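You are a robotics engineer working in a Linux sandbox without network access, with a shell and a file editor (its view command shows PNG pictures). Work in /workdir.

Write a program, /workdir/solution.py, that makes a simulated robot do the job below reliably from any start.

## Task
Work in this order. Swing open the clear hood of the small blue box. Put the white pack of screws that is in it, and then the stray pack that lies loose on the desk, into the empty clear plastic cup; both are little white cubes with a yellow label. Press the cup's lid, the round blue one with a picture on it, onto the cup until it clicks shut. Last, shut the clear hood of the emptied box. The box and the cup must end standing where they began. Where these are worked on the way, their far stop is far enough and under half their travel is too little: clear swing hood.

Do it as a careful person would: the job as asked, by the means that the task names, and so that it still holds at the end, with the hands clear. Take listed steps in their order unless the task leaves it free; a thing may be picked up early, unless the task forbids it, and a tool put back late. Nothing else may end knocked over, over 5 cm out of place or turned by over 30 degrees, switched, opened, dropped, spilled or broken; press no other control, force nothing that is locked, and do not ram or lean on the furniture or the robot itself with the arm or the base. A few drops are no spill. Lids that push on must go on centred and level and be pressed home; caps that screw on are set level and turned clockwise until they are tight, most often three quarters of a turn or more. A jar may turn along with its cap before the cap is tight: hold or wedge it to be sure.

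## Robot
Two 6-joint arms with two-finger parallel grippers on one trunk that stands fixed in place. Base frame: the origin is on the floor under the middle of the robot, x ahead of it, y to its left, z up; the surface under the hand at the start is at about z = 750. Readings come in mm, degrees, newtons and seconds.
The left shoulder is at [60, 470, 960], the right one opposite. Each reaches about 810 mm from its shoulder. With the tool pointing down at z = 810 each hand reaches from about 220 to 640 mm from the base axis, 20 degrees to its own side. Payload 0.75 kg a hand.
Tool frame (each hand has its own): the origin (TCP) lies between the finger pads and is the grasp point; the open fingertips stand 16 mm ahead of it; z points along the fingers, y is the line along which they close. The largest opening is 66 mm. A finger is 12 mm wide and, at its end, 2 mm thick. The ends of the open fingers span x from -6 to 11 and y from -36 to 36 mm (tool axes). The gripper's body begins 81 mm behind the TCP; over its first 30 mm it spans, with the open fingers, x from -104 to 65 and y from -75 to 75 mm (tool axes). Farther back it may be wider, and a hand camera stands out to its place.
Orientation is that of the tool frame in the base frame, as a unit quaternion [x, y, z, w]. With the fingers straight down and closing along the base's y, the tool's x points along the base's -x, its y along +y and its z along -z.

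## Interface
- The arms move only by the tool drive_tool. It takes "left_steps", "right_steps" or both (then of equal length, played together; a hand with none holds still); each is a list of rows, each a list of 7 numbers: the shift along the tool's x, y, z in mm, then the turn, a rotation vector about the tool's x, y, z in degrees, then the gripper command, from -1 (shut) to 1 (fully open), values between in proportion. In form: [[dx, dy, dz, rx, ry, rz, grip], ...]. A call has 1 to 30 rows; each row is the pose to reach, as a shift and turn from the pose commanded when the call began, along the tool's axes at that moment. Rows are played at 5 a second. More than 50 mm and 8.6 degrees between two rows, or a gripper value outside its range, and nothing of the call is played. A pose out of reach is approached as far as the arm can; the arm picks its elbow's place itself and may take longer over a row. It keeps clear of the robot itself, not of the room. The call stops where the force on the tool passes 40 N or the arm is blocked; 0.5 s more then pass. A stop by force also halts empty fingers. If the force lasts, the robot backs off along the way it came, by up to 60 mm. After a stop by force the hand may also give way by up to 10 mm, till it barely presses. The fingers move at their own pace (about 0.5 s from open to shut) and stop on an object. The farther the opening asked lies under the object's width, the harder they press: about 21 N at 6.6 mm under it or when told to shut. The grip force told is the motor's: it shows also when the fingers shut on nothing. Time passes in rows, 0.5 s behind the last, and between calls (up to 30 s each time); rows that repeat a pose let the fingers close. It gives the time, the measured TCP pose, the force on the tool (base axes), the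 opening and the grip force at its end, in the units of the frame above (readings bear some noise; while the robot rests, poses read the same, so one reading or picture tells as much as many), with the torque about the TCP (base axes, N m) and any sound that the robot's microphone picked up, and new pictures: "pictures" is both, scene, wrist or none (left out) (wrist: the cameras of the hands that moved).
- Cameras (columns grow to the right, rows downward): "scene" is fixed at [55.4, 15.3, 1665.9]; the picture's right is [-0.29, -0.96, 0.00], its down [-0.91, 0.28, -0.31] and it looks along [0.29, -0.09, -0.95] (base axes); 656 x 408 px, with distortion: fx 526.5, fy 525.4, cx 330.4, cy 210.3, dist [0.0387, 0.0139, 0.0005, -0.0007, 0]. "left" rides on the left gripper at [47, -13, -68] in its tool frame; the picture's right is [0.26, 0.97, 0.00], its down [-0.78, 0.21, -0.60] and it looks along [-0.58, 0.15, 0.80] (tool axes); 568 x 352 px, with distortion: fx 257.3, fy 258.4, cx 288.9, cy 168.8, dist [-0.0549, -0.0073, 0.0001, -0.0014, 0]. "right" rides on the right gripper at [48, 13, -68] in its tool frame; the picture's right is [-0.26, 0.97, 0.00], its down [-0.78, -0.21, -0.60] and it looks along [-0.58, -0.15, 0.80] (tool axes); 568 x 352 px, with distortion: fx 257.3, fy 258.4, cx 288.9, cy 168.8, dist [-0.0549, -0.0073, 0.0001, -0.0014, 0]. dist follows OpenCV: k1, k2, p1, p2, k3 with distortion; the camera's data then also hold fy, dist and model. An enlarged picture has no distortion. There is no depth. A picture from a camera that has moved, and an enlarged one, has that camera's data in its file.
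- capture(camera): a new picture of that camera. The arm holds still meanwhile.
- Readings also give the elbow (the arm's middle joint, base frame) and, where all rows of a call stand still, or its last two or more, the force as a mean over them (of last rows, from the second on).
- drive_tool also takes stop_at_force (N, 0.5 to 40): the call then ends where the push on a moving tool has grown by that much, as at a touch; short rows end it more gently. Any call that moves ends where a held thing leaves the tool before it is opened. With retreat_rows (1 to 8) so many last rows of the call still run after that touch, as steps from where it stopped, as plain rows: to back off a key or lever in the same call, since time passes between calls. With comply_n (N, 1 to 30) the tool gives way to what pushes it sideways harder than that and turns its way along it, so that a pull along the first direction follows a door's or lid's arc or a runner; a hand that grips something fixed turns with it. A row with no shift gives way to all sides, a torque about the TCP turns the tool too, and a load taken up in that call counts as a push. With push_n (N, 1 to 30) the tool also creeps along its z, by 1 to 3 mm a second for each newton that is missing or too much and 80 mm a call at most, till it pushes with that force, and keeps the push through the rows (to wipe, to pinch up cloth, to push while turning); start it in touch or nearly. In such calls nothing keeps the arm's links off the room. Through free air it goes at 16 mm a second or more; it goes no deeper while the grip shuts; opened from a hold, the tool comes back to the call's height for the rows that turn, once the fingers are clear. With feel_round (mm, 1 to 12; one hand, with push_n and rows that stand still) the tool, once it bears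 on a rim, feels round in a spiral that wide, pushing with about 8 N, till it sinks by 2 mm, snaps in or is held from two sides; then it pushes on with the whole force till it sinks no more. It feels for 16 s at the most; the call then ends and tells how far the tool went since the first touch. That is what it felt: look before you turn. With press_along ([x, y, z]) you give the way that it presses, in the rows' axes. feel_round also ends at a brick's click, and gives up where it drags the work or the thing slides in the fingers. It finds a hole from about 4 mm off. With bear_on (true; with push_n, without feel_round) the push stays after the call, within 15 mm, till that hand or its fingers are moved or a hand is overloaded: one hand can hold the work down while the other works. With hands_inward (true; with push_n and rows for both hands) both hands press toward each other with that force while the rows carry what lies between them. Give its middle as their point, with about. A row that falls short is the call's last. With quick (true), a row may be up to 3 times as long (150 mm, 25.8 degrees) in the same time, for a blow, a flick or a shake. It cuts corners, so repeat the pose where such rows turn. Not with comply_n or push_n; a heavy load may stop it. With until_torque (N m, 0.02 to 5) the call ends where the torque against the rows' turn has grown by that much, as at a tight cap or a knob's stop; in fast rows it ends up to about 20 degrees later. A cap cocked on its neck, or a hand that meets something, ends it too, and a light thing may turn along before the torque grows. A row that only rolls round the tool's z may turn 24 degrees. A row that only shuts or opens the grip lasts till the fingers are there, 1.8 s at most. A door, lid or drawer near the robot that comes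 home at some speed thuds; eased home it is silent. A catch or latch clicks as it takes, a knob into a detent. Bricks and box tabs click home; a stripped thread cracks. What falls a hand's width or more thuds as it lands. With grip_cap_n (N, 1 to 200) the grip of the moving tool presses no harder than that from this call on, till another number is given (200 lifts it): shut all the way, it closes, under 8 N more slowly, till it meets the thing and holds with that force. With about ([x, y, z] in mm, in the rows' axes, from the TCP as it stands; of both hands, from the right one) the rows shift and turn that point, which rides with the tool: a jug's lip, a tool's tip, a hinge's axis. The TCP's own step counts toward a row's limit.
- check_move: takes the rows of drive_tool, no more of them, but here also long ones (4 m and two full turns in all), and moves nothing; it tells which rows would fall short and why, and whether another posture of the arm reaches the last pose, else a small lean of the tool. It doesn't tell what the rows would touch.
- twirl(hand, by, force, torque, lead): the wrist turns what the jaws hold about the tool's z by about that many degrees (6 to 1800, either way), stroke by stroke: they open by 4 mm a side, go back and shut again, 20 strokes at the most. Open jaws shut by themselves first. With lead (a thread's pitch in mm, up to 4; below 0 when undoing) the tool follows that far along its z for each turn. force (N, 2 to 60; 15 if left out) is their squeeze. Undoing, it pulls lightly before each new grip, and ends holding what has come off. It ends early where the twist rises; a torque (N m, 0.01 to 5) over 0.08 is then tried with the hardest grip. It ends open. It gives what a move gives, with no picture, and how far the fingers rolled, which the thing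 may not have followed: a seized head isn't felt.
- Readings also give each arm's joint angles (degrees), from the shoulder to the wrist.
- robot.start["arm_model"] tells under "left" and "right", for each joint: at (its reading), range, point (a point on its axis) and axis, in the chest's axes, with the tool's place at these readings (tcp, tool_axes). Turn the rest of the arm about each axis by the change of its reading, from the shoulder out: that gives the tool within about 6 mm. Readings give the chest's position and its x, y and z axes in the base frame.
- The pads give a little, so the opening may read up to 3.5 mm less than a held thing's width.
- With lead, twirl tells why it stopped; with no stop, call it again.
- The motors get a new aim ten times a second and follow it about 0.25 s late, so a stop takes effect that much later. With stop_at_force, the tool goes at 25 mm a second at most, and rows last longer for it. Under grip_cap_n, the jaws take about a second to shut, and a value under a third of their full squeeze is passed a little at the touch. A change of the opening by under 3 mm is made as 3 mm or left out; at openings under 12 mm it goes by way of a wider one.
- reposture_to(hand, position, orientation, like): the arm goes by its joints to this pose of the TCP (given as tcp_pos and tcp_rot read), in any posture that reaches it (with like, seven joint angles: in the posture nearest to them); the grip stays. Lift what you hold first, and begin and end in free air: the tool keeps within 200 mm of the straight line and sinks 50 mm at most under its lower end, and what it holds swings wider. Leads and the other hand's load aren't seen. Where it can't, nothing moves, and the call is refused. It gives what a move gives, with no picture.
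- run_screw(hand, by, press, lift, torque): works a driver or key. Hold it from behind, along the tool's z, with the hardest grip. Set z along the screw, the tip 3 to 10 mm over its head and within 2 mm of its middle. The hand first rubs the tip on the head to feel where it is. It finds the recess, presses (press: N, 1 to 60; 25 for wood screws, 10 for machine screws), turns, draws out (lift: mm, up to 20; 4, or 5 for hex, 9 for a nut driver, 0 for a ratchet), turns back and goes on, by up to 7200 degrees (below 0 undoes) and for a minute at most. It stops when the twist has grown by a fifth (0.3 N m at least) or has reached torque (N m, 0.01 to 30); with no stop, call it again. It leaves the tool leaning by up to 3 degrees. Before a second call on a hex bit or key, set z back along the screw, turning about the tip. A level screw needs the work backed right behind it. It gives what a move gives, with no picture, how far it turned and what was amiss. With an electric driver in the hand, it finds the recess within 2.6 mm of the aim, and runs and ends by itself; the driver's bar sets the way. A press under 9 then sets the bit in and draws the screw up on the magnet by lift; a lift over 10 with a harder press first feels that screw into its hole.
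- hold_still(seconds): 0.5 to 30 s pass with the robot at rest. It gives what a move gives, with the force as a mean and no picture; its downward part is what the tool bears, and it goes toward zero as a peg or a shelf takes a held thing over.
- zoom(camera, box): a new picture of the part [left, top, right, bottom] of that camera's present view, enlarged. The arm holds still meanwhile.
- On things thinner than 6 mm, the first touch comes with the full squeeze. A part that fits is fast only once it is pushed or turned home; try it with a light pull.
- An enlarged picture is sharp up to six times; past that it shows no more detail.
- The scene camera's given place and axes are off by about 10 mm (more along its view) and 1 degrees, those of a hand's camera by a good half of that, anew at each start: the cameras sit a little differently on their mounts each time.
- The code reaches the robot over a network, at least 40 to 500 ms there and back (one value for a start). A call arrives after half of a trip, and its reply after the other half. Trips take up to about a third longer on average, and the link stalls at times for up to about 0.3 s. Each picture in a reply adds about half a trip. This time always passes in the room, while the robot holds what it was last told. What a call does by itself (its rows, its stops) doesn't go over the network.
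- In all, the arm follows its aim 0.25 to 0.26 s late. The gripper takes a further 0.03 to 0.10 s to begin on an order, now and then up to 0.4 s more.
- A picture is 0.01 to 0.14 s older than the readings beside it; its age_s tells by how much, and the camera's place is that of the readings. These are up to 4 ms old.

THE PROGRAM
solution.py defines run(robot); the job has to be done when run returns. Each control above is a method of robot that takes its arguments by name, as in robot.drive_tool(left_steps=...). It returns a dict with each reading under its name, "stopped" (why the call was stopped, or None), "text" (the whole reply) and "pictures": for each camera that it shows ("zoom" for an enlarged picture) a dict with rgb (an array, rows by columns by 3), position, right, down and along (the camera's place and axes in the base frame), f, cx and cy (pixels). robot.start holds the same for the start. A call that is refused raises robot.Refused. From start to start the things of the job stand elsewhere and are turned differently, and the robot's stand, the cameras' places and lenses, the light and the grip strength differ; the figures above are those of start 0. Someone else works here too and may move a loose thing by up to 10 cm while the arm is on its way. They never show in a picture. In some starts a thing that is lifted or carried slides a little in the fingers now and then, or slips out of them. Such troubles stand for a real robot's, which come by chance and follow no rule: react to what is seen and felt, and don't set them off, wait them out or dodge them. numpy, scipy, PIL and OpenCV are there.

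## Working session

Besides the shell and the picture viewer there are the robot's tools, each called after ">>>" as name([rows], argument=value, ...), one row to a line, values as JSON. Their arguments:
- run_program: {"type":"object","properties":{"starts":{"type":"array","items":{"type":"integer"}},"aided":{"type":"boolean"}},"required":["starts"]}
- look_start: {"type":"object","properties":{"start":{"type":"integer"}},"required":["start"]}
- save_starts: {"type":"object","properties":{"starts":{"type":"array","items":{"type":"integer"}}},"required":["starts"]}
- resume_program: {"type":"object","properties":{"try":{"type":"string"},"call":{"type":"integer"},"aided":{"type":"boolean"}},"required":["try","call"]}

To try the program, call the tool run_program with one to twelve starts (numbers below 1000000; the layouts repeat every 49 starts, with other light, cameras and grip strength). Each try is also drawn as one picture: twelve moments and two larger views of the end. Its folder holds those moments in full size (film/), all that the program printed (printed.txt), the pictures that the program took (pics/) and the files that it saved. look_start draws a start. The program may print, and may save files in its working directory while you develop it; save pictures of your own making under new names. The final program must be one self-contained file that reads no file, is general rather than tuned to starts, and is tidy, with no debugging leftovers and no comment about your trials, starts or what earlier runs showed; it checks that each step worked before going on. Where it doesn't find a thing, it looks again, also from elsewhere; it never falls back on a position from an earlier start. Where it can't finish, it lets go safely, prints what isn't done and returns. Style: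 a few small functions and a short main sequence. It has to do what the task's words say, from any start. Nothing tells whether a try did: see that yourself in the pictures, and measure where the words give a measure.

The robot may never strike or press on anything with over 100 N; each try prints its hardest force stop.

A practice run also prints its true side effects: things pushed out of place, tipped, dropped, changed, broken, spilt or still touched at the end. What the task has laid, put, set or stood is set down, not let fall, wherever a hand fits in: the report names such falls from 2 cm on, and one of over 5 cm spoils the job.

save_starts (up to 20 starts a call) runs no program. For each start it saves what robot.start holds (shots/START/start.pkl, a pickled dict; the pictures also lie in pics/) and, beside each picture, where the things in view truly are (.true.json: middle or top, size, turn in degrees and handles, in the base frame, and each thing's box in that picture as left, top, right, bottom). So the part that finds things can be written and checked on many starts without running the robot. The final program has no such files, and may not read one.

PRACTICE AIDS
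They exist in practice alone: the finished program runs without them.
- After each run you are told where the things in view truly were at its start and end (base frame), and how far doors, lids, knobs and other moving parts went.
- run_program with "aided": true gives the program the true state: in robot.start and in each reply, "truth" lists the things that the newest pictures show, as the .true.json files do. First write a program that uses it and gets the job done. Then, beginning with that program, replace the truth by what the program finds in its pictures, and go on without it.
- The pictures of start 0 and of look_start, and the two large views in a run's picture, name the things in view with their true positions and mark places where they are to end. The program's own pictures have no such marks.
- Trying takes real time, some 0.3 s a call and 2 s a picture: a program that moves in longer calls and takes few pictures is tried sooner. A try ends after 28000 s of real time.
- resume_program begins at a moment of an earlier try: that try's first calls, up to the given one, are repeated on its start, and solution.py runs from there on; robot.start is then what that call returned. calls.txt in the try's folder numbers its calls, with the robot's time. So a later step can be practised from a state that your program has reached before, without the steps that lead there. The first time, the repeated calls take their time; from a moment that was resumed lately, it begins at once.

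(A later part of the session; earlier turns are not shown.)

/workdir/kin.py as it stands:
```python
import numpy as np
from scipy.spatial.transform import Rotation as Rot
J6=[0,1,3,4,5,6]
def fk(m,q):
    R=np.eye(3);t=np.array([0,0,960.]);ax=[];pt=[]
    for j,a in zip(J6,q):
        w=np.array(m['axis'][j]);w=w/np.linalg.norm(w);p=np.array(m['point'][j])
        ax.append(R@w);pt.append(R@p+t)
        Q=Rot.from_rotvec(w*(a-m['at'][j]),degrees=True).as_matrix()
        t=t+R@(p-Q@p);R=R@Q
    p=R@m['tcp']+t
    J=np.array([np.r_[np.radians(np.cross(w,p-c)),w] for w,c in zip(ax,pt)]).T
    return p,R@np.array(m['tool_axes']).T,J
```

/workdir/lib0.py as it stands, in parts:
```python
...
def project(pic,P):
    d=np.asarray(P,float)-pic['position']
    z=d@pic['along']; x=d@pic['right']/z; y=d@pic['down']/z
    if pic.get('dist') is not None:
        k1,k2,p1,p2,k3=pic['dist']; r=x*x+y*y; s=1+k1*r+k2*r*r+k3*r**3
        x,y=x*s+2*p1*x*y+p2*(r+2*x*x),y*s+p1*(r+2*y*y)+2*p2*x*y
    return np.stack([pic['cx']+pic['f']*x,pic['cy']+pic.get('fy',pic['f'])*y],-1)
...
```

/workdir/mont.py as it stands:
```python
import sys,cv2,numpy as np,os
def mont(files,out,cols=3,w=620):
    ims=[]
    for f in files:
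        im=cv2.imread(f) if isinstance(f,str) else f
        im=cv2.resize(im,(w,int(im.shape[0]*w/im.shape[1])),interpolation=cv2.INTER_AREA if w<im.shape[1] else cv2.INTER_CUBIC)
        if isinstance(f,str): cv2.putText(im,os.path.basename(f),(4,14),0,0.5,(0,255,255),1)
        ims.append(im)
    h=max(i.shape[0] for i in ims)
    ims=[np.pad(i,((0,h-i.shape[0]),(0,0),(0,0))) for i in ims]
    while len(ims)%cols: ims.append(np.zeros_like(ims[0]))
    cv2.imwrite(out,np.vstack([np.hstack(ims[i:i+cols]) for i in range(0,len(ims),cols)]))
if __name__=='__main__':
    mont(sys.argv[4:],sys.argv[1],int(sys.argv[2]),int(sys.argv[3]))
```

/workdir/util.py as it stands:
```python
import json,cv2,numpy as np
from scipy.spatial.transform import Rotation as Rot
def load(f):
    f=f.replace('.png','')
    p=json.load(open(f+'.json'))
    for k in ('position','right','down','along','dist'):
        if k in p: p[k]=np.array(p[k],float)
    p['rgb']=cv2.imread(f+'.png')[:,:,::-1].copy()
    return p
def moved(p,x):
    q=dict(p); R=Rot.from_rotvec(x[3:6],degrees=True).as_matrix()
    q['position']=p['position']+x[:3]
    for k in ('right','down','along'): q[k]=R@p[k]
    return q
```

View /workdir/v/a.jpg

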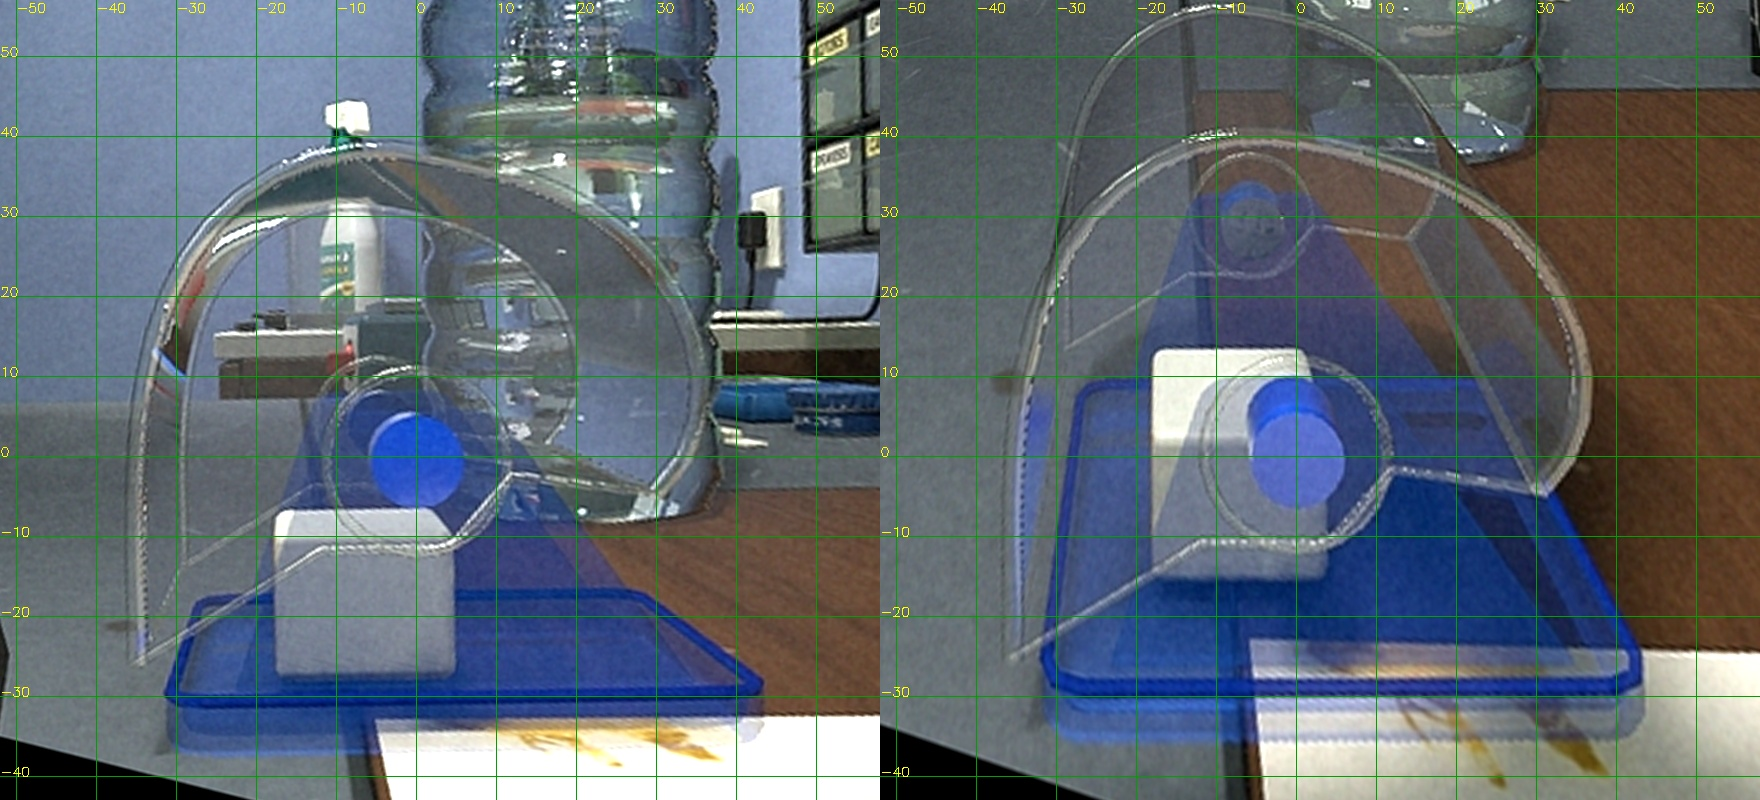

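```bash
cd /workdir; ls runs/005_start23/pics | grep png | tr '\n' ' '; python3 mont.py v/a.jpg 4 480 runs/005_start23/pics/00[3-6]_left.png  runs/005_start16/pics/00[3-6]_left.png
python3 - <<'E'
import pickle,numpy as np
from kin import *
np.set_printoptions(precision=2,suppress=True,linewidth=200)
for run in ('005_start23','005_start16'):
  M,log=pickle.load(open(f'runs/{run}/log.pkl','rb'))
  for side in ('left','right'):
    E=[];T=[];T2=[];DQ=[];prev=None
    for i,(s,p,R,r) in enumerate(log):
        if s!=side: continue
        q=np.array(r[s+'_joint angles'])[J6]
        a,A,J=fk(M[s],q); b=np.array(r[s+'_tcp_pos']);B=Rot.from_quat(r[s+'_tcp_rot']).as_matrix()
        e=np.linalg.solve(J,np.r_[p-b,Rot.from_matrix(R@B.T).as_rotvec(degrees=True)])
        if prev is not None:
            E.append(e);T.append(np.degrees(J[:3].T)@r[s+'_contact_force']/1000);T2.append(J[3:].T@r[s+'_moment']);DQ.append(q-prev)
        prev=q
    E,T,T2,DQ=map(np.array,(E,T,T2,DQ))
    print(run,side)
    print(' up  ',np.array([E[DQ[:,j]>.25,j].mean() for j in range(6)]),np.array([E[DQ[:,j]>.25,j].std() for j in range(6)]))
    print(' down',np.array([E[DQ[:,j]<-.25,j].mean() for j in range(6)]),np.array([E[DQ[:,j]<-.25,j].std() for j in range(6)]))
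    for j in range(3):
        A=np.c_[E[:,:3],np.ones(len(E))][17:];c=np.linalg.lstsq(A,T[17:,j],rcond=None)[0];print('  tau',j,c,(A@c-T[17:,j]).std().round(2))
E
```

```text
000_left.png 000_right.png 000_scene.png 003_left.png 003_scene.png 004_left.png 004_scene.png 005_left.png 005_scene.png 006_left.png 006_scene.png 007_left.png 008_left.png 009_left.png 010_left.png 012_left.png 013_left.png 014_left.png 015_left.png 017_left.png 018_left.png 019_left.png 020_left.png 075_right.png 075_scene.png 076_right.png 076_scene.png 077_right.png 077_scene.png 078_right.png 078_scene.png 079_right.png 080_right.png 081_right.png 082_right.png 083_right.png 085_right.png 086_right.png 087_right.png 088_right.png 090_right.png 091_right.png 092_right.png 005_start23 left
 up   [0.11 0.9  0.35 0.04 0.33 0.17] [0.07 0.11 0.27 0.18 0.14 0.22]
 down [-0.1  -1.34 -0.49 -0.45 -0.33 -0.32] [0.06 0.2  0.17 0.11 0.22 0.16]
  tau 0 [-1.03 -0.13  1.    0.13] 0.23
  tau 1 [-3.61 -1.4  -5.6  -0.26] 0.68
  tau 2 [ -7.26   0.51 -10.13  -0.98] 1.36
005_start23 right
 up   [0.09 0.67 0.51 0.52 0.16 0.09] [0.07 0.19 0.29 0.18 0.19 0.18]
 down [-0.25 -1.71 -0.58 -0.05 -0.44 -0.35] [0.07 0.09 0.32 0.24 0.2  0.14]
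  tau 0 [-2.38 -0.16  0.49 -0.17] 0.25
  tau 1 [ 0.3  -1.23 -4.69 -0.34] 0.51
  tau 2 [ 0.37  0.76 -8.56 -0.13] 0.99
005_start16 left
 up   [ 0.29  0.66  0.58 -0.1   0.28  0.37] [0.14 0.19 0.15 0.19 0.19 0.2 ]
 down [-0.05 -1.45 -0.61 -0.63 -0.32 -0.1 ] [0.1  0.21 0.32 0.07 0.12 0.16]
  tau 0 [-0.88 -0.34  0.54  0.01] 0.24
  tau 1 [-2.77 -0.42 -4.03  0.79] 0.8
  tau 2 [-4.59  2.63 -6.86  1.81] 1.62
005_start16 right
 up   [ 0.22  0.5   0.55 -0.04  0.12  0.32] [0.15 0.47 0.23 0.18 0.19 0.17]
 down [-0.17 -1.58 -0.29 -0.63 -0.3  -0.11] [0.09 0.16 0.29 0.09 0.2  0.17]
  tau 0 [-1.89 -0.17  0.55 -0.07] 0.28
  tau 1 [ 0.29 -0.89 -4.33  0.37] 0.55
  tau 2 [ 0.18  1.78 -7.26  1.26] 1.27
```

View /workdir/v/a.jpg

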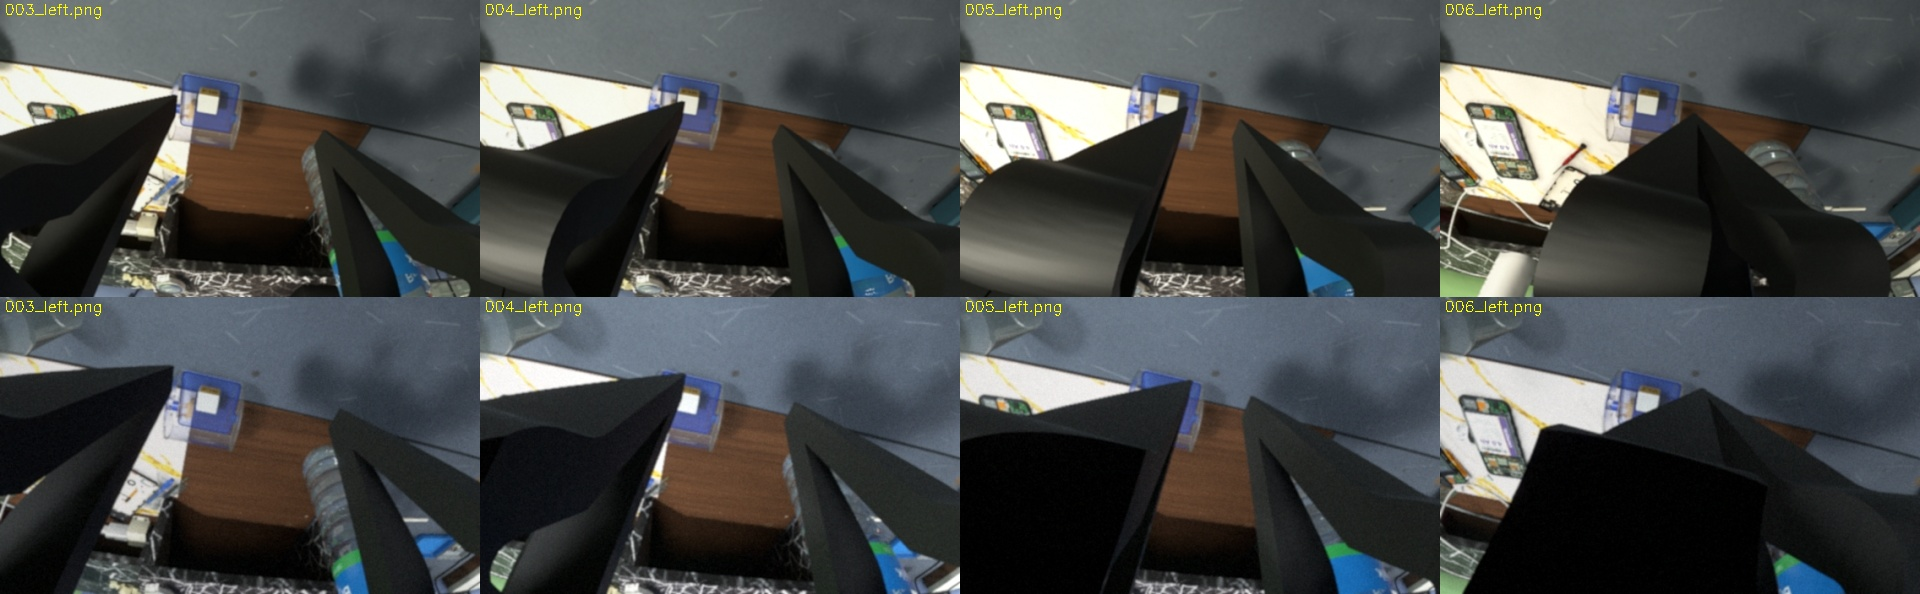

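```bash
cd /workdir; mkdir -p src
cat > src/dev.py <<'E'


# ---- practice wrapper
import pickle as _pickle, io as _io, traceback as _tb, builtins as _bi
_run = run
_REC = []
_LOG = _io.StringIO()
def log(*a):
    with np.printoptions(precision=1, suppress=True, linewidth=200):
        _bi.print('[%d]' % (len(_REC) - 1), *[round(float(x), 2) if isinstance(x, (float, np.floating)) else x for x in a], file=_LOG)
def _pack(r):
    r = dict(r)
    r['pictures'] = {c: {**p, 'rgb': cv2.imencode('.png', np.ascontiguousarray(p['rgb']), [cv2.IMWRITE_PNG_COMPRESSION, 1])[1]} for c, p in (r.get('pictures') or {}).items()}
    return r
class _Proxy:
    def __init__(s, robot):
        s._r = robot; s.start = robot.start; s.Refused = robot.Refused
        _REC.append(('start', {}, robot.start))
    def __getattr__(s, n):
        f = getattr(s._r, n)
        def g(**kw):
            r = f(**kw); _REC.append((n, kw, {**r, 'pictures': {c: dict(p) for c, p in (r.get('pictures') or {}).items()}}))
            if r.get('stopped'): log('STOPPED', r['stopped'])
            for l in r['text'].split('\n'):
                if 'sound' in l or 'heard' in l: log('SOUND', l)
            return r
        return g
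def run(robot):
    try:
        _run(_Proxy(robot))
    except Exception:
        print(_tb.format_exc()[-700:])
    finally:
        _pickle.dump([(n, k, _pack(r)) for n, k, r in _REC], open('rec.pkl', 'wb'))
        open('log.txt', 'w').write(_LOG.getvalue())
E
cat > src/a_arm.py <<'E'
import cv2
import numpy as np
from scipy.ndimage import map_coordinates
from scipy.optimize import least_squares
from scipy.spatial.transform import Rotation

DESK = 750.0
UP = np.array([0.0, 0.0, 1.0])
TIP = 16.0                  # fingertips ahead of the TCP
OPEN = 66.0
JOINTS = [0, 1, 3, 4, 5, 6]


class Trouble(Exception):
    """A step could not be done."""


def vec(*values):
    return np.array(values, float)


def unit(v):
    return v / np.linalg.norm(v, axis=-1, keepdims=True)


def apart(a, b):
    """Distance seen from above."""
    return np.linalg.norm(np.asarray(a)[..., :2] - np.asarray(b)[..., :2], axis=-1)


def at_height(point, z):
    return vec(point[0], point[1], z)


def turn(rotvec):
    return Rotation.from_rotvec(rotvec, degrees=True).as_matrix()


def turn_of(matrix):
    return Rotation.from_matrix(matrix).as_rotvec(degrees=True)


def attitude(yaw=0.0, pitch=0.0, roll=0.0):
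    """Tool axes with the fingers down, then leant forward by pitch and left by roll."""
    return turn([0, 0, yaw]) @ turn([0, -pitch, 0]) @ turn([roll, 0, 0]) @ np.diag([-1.0, 1, -1])


# ---------------------------------------------------------------- arms

class Arm:
    """Moves one soft arm to poses as its motors read them, leading each joint by its friction."""

    def __init__(self, robot, side):
        self.robot, self.side = robot, side
        self.model = robot.start["arm_model"][side]
        self.chest = vec(*robot.start["chest position"])
        self.shoulder = self.chest + self.model["point"][1]
        self.lead = {1: vec(.12, .6, .45, .15, .15, .15), -1: vec(-.12, -1.35, -.45, -.15, -.25, -.15)}
        self.read(robot.start)
        self.aim = (self.pos, self.rot)
        self.opening = OPEN

    def read(self, reply):
        self.reply = reply
        self.pos = vec(*reply[self.side + "_tcp_pos"])
        self.rot = Rotation.from_quat(reply[self.side + "_tcp_rot"]).as_matrix()
        self.joints = vec(*reply[self.side + "_joint angles"])[JOINTS]
        self.width = reply[self.side + "_width"]
        self.force = vec(*reply[self.side + "_contact_force"])

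    def forward(self, joints):
        """Tool pose and Jacobian (mm and degrees per degree) at these joint angles."""
        rot, shift, axes, points = np.eye(3), self.chest, [], []
        for j, angle in zip(JOINTS, joints):
            axis, point = unit(vec(*self.model["axis"][j])), vec(*self.model["point"][j])
            axes.append(rot @ axis)
            points.append(rot @ point + shift)
            step = cv2.Rodrigues(axis * np.radians(angle - self.model["at"][j]))[0]
            shift, rot = shift + rot @ (point - step @ point), rot @ step
        pos = rot @ self.model["tcp"] + shift
        jacobian = np.c_[np.radians(np.cross(axes, pos - points)), axes].T
        return pos, rot @ np.transpose(self.model["tool_axes"]), jacobian

    def inverse(self, pos, rot, joints):
        """Joint angles for a pose, the Jacobian there, and by how much they miss it."""
        for _ in range(40):
            now, axes, jacobian = self.forward(joints)
            miss = np.r_[pos - now, turn_of(rot @ axes.T)]
            if np.linalg.norm(miss) < 0.02:
                break
            step = np.linalg.solve(jacobian.T @ jacobian + 1e-3 * np.eye(6), jacobian.T @ miss)
            joints = np.clip(joints + step / max(1, np.abs(step).max() / 15),
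                             *np.array(self.model["range"])[JOINTS].T)
        return joints, jacobian, np.linalg.norm(miss)

    def reaches(self, pos, rot, elbow=22):
        joints, _, miss = self.inverse(pos, rot, vec(*self.model["at"])[JOINTS])
        return miss < 0.5 and joints[2] > elbow

    def bearing(self, point):
        """Yaw at which the tool faces a point from the shoulder."""
        return np.degrees(np.arctan2(*(point - self.shoulder)[1::-1]))

    def send(self, poses, **options):
        """Command these poses as they are; False if the robot stopped on the way."""
        for first in range(0, len(poses), 30):
            part, (pos, rot) = poses[first:first + 30], self.aim
            rows = [[*(rot.T @ (p - pos)), *turn_of(rot.T @ r), self.opening / 33 - 1] for p, r in part]
            self.read(self.robot.drive_tool(**{self.side + "_steps": np.array(rows).tolist()}, **options))
            self.aim = part[-1]
            if self.reply["stopped"]:
                self.aim = (self.pos, self.rot)
                return False
        return True

    def lag(self):
        """How far each joint trails its command."""
        miss = np.r_[self.aim[0] - self.pos, turn_of(self.aim[1] @ self.rot.T)]
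        return np.linalg.lstsq(self.forward(self.joints)[2], miss, rcond=1e-3)[0]

    def follow(self, poses, free=True, **options):
        """Pass through the poses; in free air, learn the joints' friction from how they end."""
        mark = self.inverse(self.pos, self.rot, self.joints)[0]
        lead, run, commands = np.clip(self.lag(), -2.5, 2.5), np.zeros(6), []
        joints = mark
        for pos, rot in poses:
            joints, jacobian, _ = self.inverse(pos, rot, joints)
            change = np.where(np.abs(joints - mark) > 0.06, joints - mark, 0)
            for way in (1, -1):
                lead = np.where(change * way > 0, self.lead[way], lead)
            run, mark = np.where(run * change < 0, change, run + change), mark + change
            extra = jacobian @ lead
            commands.append((pos + extra[:3], turn(extra[3:]) @ rot))
        if not self.send(commands + commands[-1:], **options):
            return False
        if free:
            lag = np.clip(self.lag(), -2.5, 2.5)
            for way in (1, -1):
                self.lead[way] = np.where(run * way > 0, 0.2 * self.lead[way] + 0.8 * lag, self.lead[way])
        return True

    def line(self, pos, rot, step):
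        """Poses from here to there, slowing toward the end."""
        shift, twist = pos - self.pos, turn_of(rot @ self.rot.T)
        count = int(1.3 * max(np.linalg.norm(shift) / step, np.linalg.norm(twist) / 5)) + 1
        parts = 1 - np.linspace(1, 0, count + 1)[1:] ** 1.3
        return [(self.pos + shift * s, turn(twist * s) @ self.rot) for s in parts]

    def move(self, pos, rot=None, step=25, within=None, **options):
        """Go straight to a pose, and correct till the reading is within so many mm of it."""
        rot = self.rot if rot is None else rot
        for k in range(5):
            if not self.follow(self.line(pos, rot, step), **options):
                raise Trouble(f"the {self.side} arm was stopped: {self.reply['stopped']}")
            log(self.side, 'move', k, pos, 'err', self.pos - pos, turn_of(self.rot @ rot.T), 'F', self.force) #DBG
            if within is None or np.linalg.norm(self.pos - pos) < within:
                break

    def grip(self, opening, force=200):
        self.opening = opening
        self.send([self.aim] * (3 if force == 200 else 7), grip_cap_n=force)
        return self.width
E
cat > src/x_util.py <<'E'

def tru(r,name):
    return [t for t in r['truth'] if t['name']==name]
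def _proj(pic,P):
    d=np.asarray(P,float)-pic['position']
    z=d@pic['along']; x=d@pic['right']/z; y=d@pic['down']/z
    return np.stack([pic['cx']+pic['f']*x,pic['cy']+pic.get('fy',pic['f'])*y],-1)
def zoom_at(robot,cam,pic,P,half):
    c=_proj(pic,P); h=half*pic['f']/((np.array(P)-pic['position'])@pic['along'])
    H,W=pic['rgb'].shape[:2]
    b=[max(0,c[0]-h),max(0,c[1]-h),min(W,c[0]+h),min(H,c[1]+h)]
    return robot.zoom(camera=cam,box=[int(round(v)) for v in b])
def state(robot):
    r=robot.capture(camera='scene')
    return [(t['name'].split()[-1],t.get('now') if 'now' in t else (t['centre'],t['yaw'],t['tilt'])) for t in r['truth'] if any(w in t['name'] for w in ('hood','pack','cup'))]
E
cat > x1.py <<'E'
def run(robot):
    st=robot.start; S=st['pictures']['scene']
    L=Arm(robot,'left');R=Arm(robot,'right')
    L.move(vec(230,350,1030))
    for o in (attitude(30,85),attitude(30,85)@turn([0,0,90])):
        R.move(vec(560,-170,1030),o,within=.7)
        zoom_at(robot,'scene',S,R.pos-R.rot[:,2]*80,130)
        zoom_at(robot,'scene',S,R.pos-R.rot[:,2]*20,55)
    R.move(vec(480,-170,1030),attitude(30,0))
    rng=np.random.default_rng(0)
    for i in range(10):
        p=vec(400,-130,950)+rng.uniform(-50,50,3);o=attitude(rng.uniform(0,40),rng.uniform(0,20))
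        R.move(p,o,within=.7)
        R.move(p+rng.uniform(-4,4,3),o,within=.7)
    D=vec(*tru(st,'blue cup lid')[0]['centre'])
    R.move(D+[-100,-30,100],attitude(20,70))
    R.move(D+[-70,-30,-10],attitude(20,70),pictures='wrist')
    zoom_at(robot,'right',R.reply['pictures']['right'],D,30)
E
cat src/a_arm.py src/x_util.py x1.py src/dev.py > solution.py
cat >> util.py <<'E'
import pickle,glob
def rec(run):
    d=glob.glob(f'/workdir/runs/{run}*')[0]
    R=pickle.load(open(d+'/rec.pkl','rb'))
    for n,k,r in R:
        for p in r['pictures'].values(): p['rgb']=cv2.imdecode(p['rgb'],1)
    return R
def pose(r,s):
    return np.array(r[s+'_tcp_pos']),Rot.from_quat(r[s+'_tcp_rot']).as_matrix()
np.set_printoptions(precision=2,suppress=True,linewidth=200)
E
```

```text
(no output)
```

>>> run_program(starts=[2], aided=true)

```text
start 2: the program ran to its end; ended at 19 s after 10 calls; force stops 0; side effects: none; picture: runs/006_start2/film.png
truly, at the start (base frame, mm): clear swing hood middle [468.0, 75.0, 803.0], turned to -0.0 degrees (shut 0.0, open 72.0); sealed pack of screws middle [467.0, 75.0, 765.0], turned -90.0 degrees; clear water cup middle [437.0, -6.0, 795.0], turned 178.0 degrees; sealed pack of screws middle [379.0, -285.0, 761.0], turned -128.0 degrees; blue cup lid middle [430.0, -250.0, 863.0], turned -90.0 degrees; blue bottle cap middle [538.0, 279.0, 1061.0], turned -50.0 degrees; white talc bottle middle [430.0, -250.0, 803.0], turned -90.0 degrees; blue swing-hood box middle [479.0, 75.0, 772.0], turned -90.0 degrees; large water bottle middle [538.0, 279.0, 907.0], turned -50.0 degrees; loudspeaker module middle [534.0, -168.0, 755.0], turned -87.0 degrees; red precision screwdriver middle [609.0, -46.0, 754.0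], turned -131.0 degrees; white phone battery middle [583.0, -146.0, 755.0], turned -87.0 degrees
truly, at the end (base frame, mm): clear swing hood middle [468.0, 75.0, 803.0], turned to -0.0 degrees (shut 0.0, open 72.0); sealed pack of screws middle [467.0, 75.0, 765.0], turned -90.0 degrees; clear water cup middle [437.0, -6.0, 795.0], turned 178.0 degrees; sealed pack of screws middle [379.0, -285.0, 761.0], turned -128.0 degrees; blue cup lid middle [430.0, -250.0, 863.0], turned -90.0 degrees; loudspeaker module middle [534.0, -168.0, 755.0], turned -87.0 degrees; white talc bottle middle [430.0, -250.0, 803.0], turned -90.0 degrees; white phone battery middle [583.0, -146.0, 755.0], turned -87.0 degrees; used tissue wad middle [596.0, -201.0, 753.0]; opened grey phone middle [597.0, -145.0, 753.0], turned -87.0 degrees; black main board middle [646.0, -142.0, 755.0], turned -87.0 degrees; tissue sheet middle [807.0, -123.0, 882.0], its own corners [[796.0, -165.0, 838.0], [797.0, -165.0, 926.0], [844.0, -109.0, 926.0], [844.0, -109.0, 838.0]], 7% lying open; orange precision screwdriver middle [650.0, -240.0, 754.0], turned 108.0 degrees; tissue roll middle [824.0, -134.0, 885.0], turned -90.0 degrees; fingerprint sensor middle [693.0, -186.0, 751.0], turned -65.0 degrees; opened black phone middle [659.0, -283.0, 753.0], turned 112.0 degrees
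truly, parts that move: clear swing hood turns from 0 (shut) to 72 (open) degrees: -0 at the start, -0 to -0 on the way, -0 at the end
          ~~~~~~~~~^^^^^^^^^^^^^^^^^^^^^^^^^^^^^^^^^^^^^
  File "solution.py", line 109, in send
    self.read(self.robot.drive_tool(**{self.side + "_steps": np.array(rows).tolist()}, **options))
              ~~~~~~~~~~~~~~~~~~~~~^^^^^^^^^^^^^^^^^^^^^^^^^^^^^^^^^^^^^^^^^^^^^^^^^^^^^^^^^^^^^^
  File "solution.py", line 217, in g
    r = f(**kw); _REC.append((n, kw, {**r, 'pictures': {c: dict(p) for c, p in (r.get('pictures') or {}).items()}}))
           ~~~~~~~~~~~~^^
Refused: row 1 steps farther than a row can; nothing moved
```

```bash
cd /workdir; cat runs/006*/log.txt; python3 - <<'E'
from util import *; from lib0 import project
R=rec('006')
for n,k,r in R:
    if n=='drive_tool': print(r['right_joint angles'],r['right_tcp_pos'],[l for l in r['text'].split('\n') if 'short' in l or 'reach' in l])
outs=[];i=0
for n,k,r in R:
    if n=='drive_tool': p,Q=pose(r,'right')
    if n=='zoom':
        q=r['pictures']['zoom']; ax=1 if i<2 else 0
        h,z0,z1,g=(120,-210,30,20) if i%2==0 else (60,-90,30,10)
        s=600/(2*h)
        us,zs=np.meshgrid(np.arange(600)/s-h,np.arange(600)/s+z0)
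        m=project(q,p+us[...,None]*Q[:,ax]+zs[...,None]*Q[:,2]).astype(np.float32)
        im=cv2.remap(q['rgb'][:,:,::-1],m[...,0],m[...,1],cv2.INTER_CUBIC); im=(255*(im/255)**.6).astype(np.uint8)
        for x in range(-h,h,g):
            cv2.line(im,(int((x+h)*s),0),(int((x+h)*s),600),(0,160,0),1); cv2.putText(im,str(x),(int((x+h)*s),12),0,.4,(0,0,255))
        for z in range(z0//g*g,z1,g):
            cv2.line(im,(0,int((z-z0)*s)),(600,int((z-z0)*s)),(0,160,0),1); cv2.putText(im,str(z),(0,int((z-z0)*s)),0,.4,(0,0,255))
        outs.append(im);i+=1
cv2.imwrite('v/a.jpg',np.vstack([np.hstack(outs[:2]),np.hstack(outs[2:4])]))
E
```

```text
[1] left move 0 [ 230.  350. 1030.] err [-2.2 -0.2  1.6] [-0.8 -0.6 -0.1] F [ 7.8 -8.3  4. ]
[2] right move 0 [ 560. -170. 1030.] err [-0.1  2.8 -1.3] [-2.2 -0.6 -0. ] F [-11.2  -5.1   3.5]
[3] right move 1 [ 560. -170. 1030.] err [0.5 2.  0.9] [-1.8 -0.9 -0.4] F [5.3 3.2 0.2]
[4] right move 2 [ 560. -170. 1030.] err [1.2 0.4 0.7] [-2.  -1.3 -0.5] F [6.6 5.8 2.5]
[5] right move 3 [ 560. -170. 1030.] err [ 1.2 -2.1 -1.4] [-2.2 -1.1 -0.6] F [ 7.1  5.3 -2.2]
[6] right move 4 [ 560. -170. 1030.] err [ 1.8 -3.5 -1.6] [-2.  -0.9 -0.9] F [ 8.4  5.3 -1.8]
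[9] right move 0 [ 560. -170. 1030.] err [ 3.7 -7.6 -5. ] [-79.  -42.3   6.9] F [ 5.5  3.7 -2.8]
[49.4, 2.5, 0.0, 79.7, 0.1, 98.4, 49.4] [298.9, -190.2, 1097.6] []
[32.0, 17.3, 0.0, 109.7, -175.3, 31.4, 173.9] [559.9, -167.2, 1028.7] []
[32.0, 17.3, 0.0, 109.7, -175.0, 32.0, 173.9] [560.5, -168.0, 1030.9] ['right hand out of reach, approached as far as the arm can: row 1 (row 1: joint 4, 6 at its end (1 is at the shoulder); short by 9.0 mm and 2.0 degrees)']
[31.8, 17.3, 0.0, 109.8, -175.3, 32.2, 173.9] [561.2, -169.6, 1030.7] []
[31.5, 17.3, 0.0, 110.1, -175.5, 32.3, 173.9] [561.2, -172.1, 1028.6] []
[31.5, 17.3, 0.0, 110.1, -175.2, 32.3, 173.9] [561.8, -173.5, 1028.4] []
[31.4, 17.2, 0.0, 110.2, -172.6, 31.4, 173.9] [563.7, -177.6, 1025.0] ['right hand out of reach, approached as far as the arm can: row 2 (row 2: joint 6 at its end (1 is at the shoulder); short by 1.0 mm and 5.0 degrees)']Traceback (most recent call last):
  File "<stdin>", line 20, in <module>
    return _nx.concatenate(arrs, 1, dtype=dtype, casting=casting)
           ~~~~~~~~~~~~~~~^^^^^^^^^^^^^^^^^^^^^^^^^^^^^^^^^^^^^^^
ValueError: need at least one array to concatenate
```

View /workdir/v/a.jpg

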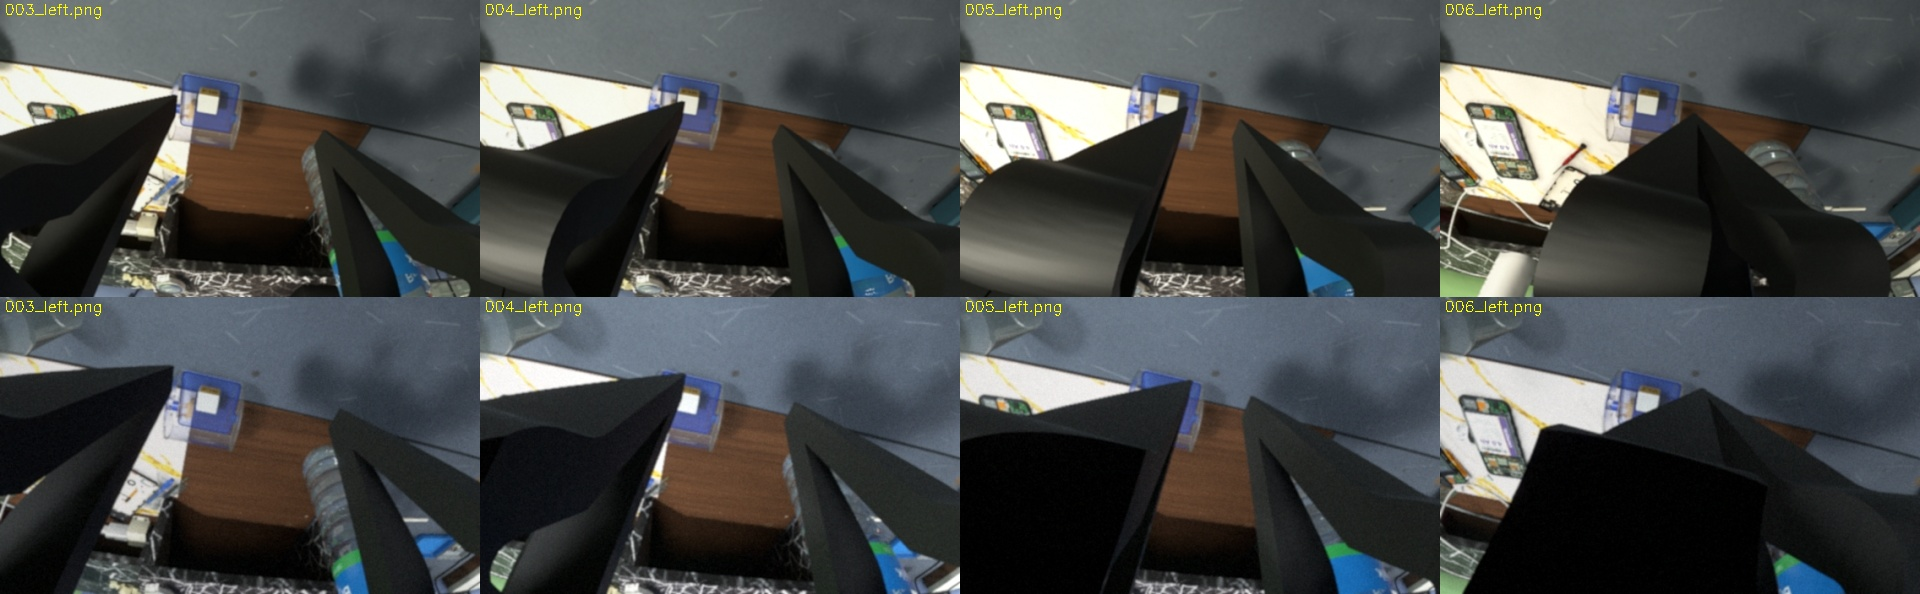

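```bash
cd /workdir; sed -i 's/for o in (attitude(30,85),attitude(30,85)@turn(\[0,0,90\])):/R.move(vec(450,-170,1030),attitude(90,0))\n    for o in (attitude(90,85),attitude(90,85)@turn([0,0,90])):/; s/R.move(vec(560,-170,1030),o/R.move(vec(560,-110,1030),o/; s/R.move(vec(480,-170,1030),attitude(30,0))/R.move(vec(450,-170,1030),attitude(30,0))/; s/attitude(20,70)/attitude(-10,60)/g; s/D+\[-100,-30,100\]/D+[-70,10,100]/; s/D+\[-70,-30,-10\]/D+[-70,10,-10]/' x1.py
python3 - <<'E'
s=open('src/a_arm.py').read()
s=s.replace('''            if self.reply["stopped"]:
''','''            if self.reply["stopped"] or "out of reach" in self.reply["text"]:
''')
open('src/a_arm.py','w').write(s)
E
cat src/a_arm.py src/x_util.py x1.py src/dev.py > solution.py
```

```text
(no output)
```

>>> run_program(starts=[2], aided=true)

```text
start 2: the program ran to its end; ended at 177 s after 113 calls; force stops 0; side effects: none; picture: runs/007_start2/film.png
truly, at the start (base frame, mm): clear swing hood middle [468.0, 75.0, 803.0], turned to -0.0 degrees (shut 0.0, open 72.0); sealed pack of screws middle [467.0, 75.0, 765.0], turned -90.0 degrees; clear water cup middle [437.0, -6.0, 795.0], turned 178.0 degrees; sealed pack of screws middle [379.0, -285.0, 761.0], turned -128.0 degrees; blue cup lid middle [430.0, -250.0, 863.0], turned -90.0 degrees; blue bottle cap middle [538.0, 279.0, 1061.0], turned -50.0 degrees; white talc bottle middle [430.0, -250.0, 803.0], turned -90.0 degrees; blue swing-hood box middle [479.0, 75.0, 772.0], turned -90.0 degrees; large water bottle middle [538.0, 279.0, 907.0], turned -50.0 degrees; loudspeaker module middle [534.0, -168.0, 755.0], turned -87.0 degrees; red precision screwdriver middle [609.0, -46.0, 754.0], turned -131.0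 degrees; white phone battery middle [583.0, -146.0, 755.0], turned -87.0 degrees
truly, at the end (base frame, mm): clear swing hood middle [468.0, 75.0, 803.0], turned to -0.0 degrees (shut 0.0, open 72.0); sealed pack of screws middle [467.0, 75.0, 765.0], turned -90.0 degrees; clear water cup middle [437.0, -6.0, 795.0], turned 178.0 degrees; sealed pack of screws middle [379.0, -285.0, 761.0], turned -128.0 degrees; white talc bottle cap middle [430.0, -250.0, 855.0], turned -90.0 degrees; blue cup lid middle [430.0, -250.0, 863.0], turned -90.0 degrees; white talc bottle middle [430.0, -250.0, 803.0], turned -90.0 degrees; loudspeaker module middle [534.0, -168.0, 755.0], turned -87.0 degrees; used tissue wad middle [596.0, -201.0, 753.0]; white phone battery middle [583.0, -146.0, 755.0], turned -87.0 degrees; opened grey phone middle [597.0, -145.0, 753.0], turned -87.0 degrees; short side strap middle [522.0, -459.0, 757.0]; blue bottle cap middle [538.0, 279.0, 1061.0], turned -50.0 degrees; black head mount plate middle [524.0, -495.0, 758.0], turned -86.0 degrees; black main board middle [646.0, -142.0, 755.0], turned -87.0 degrees; opened black phone middle [659.0, -283.0, 753.0], turned 112.0 degrees
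truly, parts that move: clear swing hood turns from 0 (shut) to 72 (open) degrees: -0 at the start, -0 to -0 on the way, -0 at the end; watch bracelet end turns from 0 (shut) to 100 (open) degrees: -0 at the start, -0 to -0 on the way, -0 at the end
```

```bash
cd /workdir; cut -c1-120 runs/007*/log.txt | sed 's/right move//; s/ F .*//' | head -50; rm v/a.jpg; python3 - <<'E'
from util import *; from lib0 import project
R=rec('007')
outs=[];i=0
for n,k,r in R:
    if n=='drive_tool': p,Q=pose(r,'right')
    if n=='zoom':
        q=r['pictures']['zoom']; ax=1 if i<2 else 0
        if i==4:
            outs.append(cv2.resize(q['rgb'][::-1,::-1,::-1][:,108:460],(600,600)));outs.append(outs[-1]*0);break
        h,z0,z1,g=(120,-210,30,20) if i%2==0 else (60,-90,30,10)
        s=600/(2*h)
        us,zs=np.meshgrid(np.arange(600)/s-h,np.arange(600)/s+z0)
        m=project(q,p+us[...,None]*Q[:,ax]+zs[...,None]*Q[:,2]).astype(np.float32)
        im=cv2.remap(q['rgb'][:,:,::-1],m[...,0],m[...,1],cv2.INTER_CUBIC); im=(255*(im/255)**.6).astype(np.uint8)
        for x in range(-h,h,g):
            cv2.line(im,(int((x+h)*s),0),(int((x+h)*s),600),(0,160,0),1); cv2.putText(im,str(x),(int((x+h)*s),12),0,.4,(0,0,255))
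        for z in range(z0//g*g,z1,g):
            cv2.line(im,(0,int((z-z0)*s)),(600,int((z-z0)*s)),(0,160,0),1); cv2.putText(im,str(z),(0,int((z-z0)*s)),0,.4,(0,0,255))
        outs.append(im);i+=1
cv2.imwrite('v/a.jpg',np.vstack([np.hstack(outs[0::2]),np.hstack(outs[1::2])]))
E
```

```text
[1] left move 0 [ 230.  350. 1030.] err [-2.1 -0.3  1.4] [-0.9 -0.6  0.1]
[2]  0 [ 450. -170. 1030.] err [ 1.   1.  -0.1] [-0.3  0.  -0.2]
[3]  0 [ 560. -110. 1030.] err [ 1.4 -1.2 -2.1] [-0.6  0.5 -0.3]
[4]  1 [ 560. -110. 1030.] err [ 0.9 -0.2  0.2] [ 0.2 -0.2 -0.1]
[5]  2 [ 560. -110. 1030.] err [-0.1  0.3 -1. ] [ 0.1  0.5 -0. ]
[6]  3 [ 560. -110. 1030.] err [-0.3  0.4 -1.2] [-0.   0.   0.1]
[7]  4 [ 560. -110. 1030.] err [-0.3  0.5 -0.6] [ 0.  -0.1  0.1]
[10]  0 [ 560. -110. 1030.] err [-0.5  0.4 -0.8] [-0.1  0.6 -0.1]
[11]  1 [ 560. -110. 1030.] err [-0.6  0.4 -0.6] [-0.1 -0.2 -0.1]
[12]  2 [ 560. -110. 1030.] err [-0.6  0.3 -0.9] [-0.1 -0.2 -0.1]
[13]  3 [ 560. -110. 1030.] err [-0.2 -0.4 -0.8] [-0.1 -0.2  0. ]
[14]  4 [ 560. -110. 1030.] err [ 0.2 -0.3  0.6] [ 0.4  0.4 -0.1]
[17]  0 [ 450. -170. 1030.] err [ 0.2 -0.3 -2. ] [ 0.1  0.5 -0.1]
[18]  0 [ 413.7 -153.   904.1] err [-1.6 -0.2  0.6] [-0.  -0.1  0.3]
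[19]  1 [ 413.7 -153.   904.1] err [-0.7 -1.2 -0.3] [-0.1 -0.1 -0.1]
[20]  2 [ 413.7 -153.   904.1] err [ 1.1  0.2 -0.5] [-0.1 -0.1 -0.1]
[21]  3 [ 413.7 -153.   904.1] err [1.7 0.3 2.9] [ 0.  -0.2 -0.2]
[22]  4 [ 413.7 -153.   904.1] err [-1.2 -0.7  1. ] [-0.3  0.2  0.1]
[23]  0 [ 417.  -152.2  905.9] err [0.9 1.6 1.4] [ 0.5 -0.4  0.2]
[24]  1 [ 417.  -152.2  905.9] err [ 0.6 -0.1  1. ] [0.1 0.1 0.3]
[25]  2 [ 417.  -152.2  905.9] err [-0.7 -2.9 -2.4] [-0.6  0.4  0.2]
[26]  3 [ 417.  -152.2  905.9] err [2.1 2.8 3. ] [ 0.5 -0.5  0.1]
[27]  4 [ 417.  -152.2  905.9] err [ 0.3 -0.3  2. ] [ 0.2 -0.2 -0.3]
[28]  0 [404.4 -86.5 981.6] err [-0.5 -0.3 -0.6] [-0.6  0.4  0.1]
[29]  1 [404.4 -86.5 981.6] err [ 0.6  1.  -0.4] [-0.2  0.  -0.6]
[30]  2 [404.4 -86.5 981.6] err [0.  0.7 2.3] [ 0.5 -0.2  0.3]
[31]  3 [404.4 -86.5 981.6] err [ 1. -1.  0.] [-0.2 -0.2 -0. ]
[32]  4 [404.4 -86.5 981.6] err [ 1.  -0.6 -0.1] [-0.1 -0.2  0.1]
[33]  0 [400.6 -84.7 979. ] err [-1.3  0.3 -1.1] [-0.   0.5  0. ]
[34]  1 [400.6 -84.7 979. ] err [-1.2  1.  -0.3] [-0.  0.  0.]
[35]  2 [400.6 -84.7 979. ] err [-0.7 -0.1 -1.2] [-0.   0.  -0.1]
[36]  3 [400.6 -84.7 979. ] err [-0.2 -0.5 -0.9] [-0.1  0.  -0. ]
[37]  4 [400.6 -84.7 979. ] err [ 0.2 -0.3  0.4] [ 0.1 -0.1  0. ]
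[38]  0 [ 436.3 -125.9  930. ] err [ 1.9 -0.   0.4] [ 0.4 -0.7  0. ]
[39]  1 [ 436.3 -125.9  930. ] err [-1.   0.8 -0.2] [0.1 0.3 0.3]
[40]  2 [ 436.3 -125.9  930. ] err [-0.5  1.  -0.5] [0.1 0.1 0.2]
[41]  3 [ 436.3 -125.9  930. ] err [-0.2  1.3 -0.8] [0.1 0.  0.1]
[42]  4 [ 436.3 -125.9  930. ] err [-1.4 -1.5 -0.1] [-0.4  0.3 -0.1]
[43]  0 [ 433.3 -124.5  931.1] err [-1.  -0.4 -1.1] [-0.4  0.3 -0.1]
[44]  1 [ 433.3 -124.5  931.1] err [0.7 0.2 0.3] [ 0.1 -0.2  0.2]
[45]  2 [ 433.3 -124.5  931.1] err [-0.4 -1.4  0.3] [-0.1 -0.1 -0.1]
[46]  3 [ 433.3 -124.5  931.1] err [-0.5 -0.5  0.3] [ 0.1  0.  -0.1]
[47]  4 [ 433.3 -124.5  931.1] err [ 0.6  0.4 -1.2] [-0.2  0.2  0.3]
[48]  0 [ 411.5 -141.6  999.7] err [-1.5  0.5  2.2] [ 0.5 -0.4  0.2]
[49]  1 [ 411.5 -141.6  999.7] err [ 0.2 -0.4  1.2] [ 0.3 -0.1 -0. ]
[50]  2 [ 411.5 -141.6  999.7] err [ 0.8  0.2 -0.3] [-0.  0. -0.]
[51]  3 [ 411.5 -141.6  999.7] err [ 1.7 -0.5  0.2] [-0.2 -0.1  0.1]
[52]  4 [ 411.5 -141.6  999.7] err [-0.6 -0.7  0.3] [ 0.1  0.1 -0. ]
[53]  0 [ 412.7 -140.1  998.8] err [ 1.  -0.7 -0.9] [ 0.2 -0.1 -0. ]
[54]  1 [ 412.7 -140.1  998.8] err [ 0.5  0.4 -0.8] [ 0.2 -0.1 -0. ]
```

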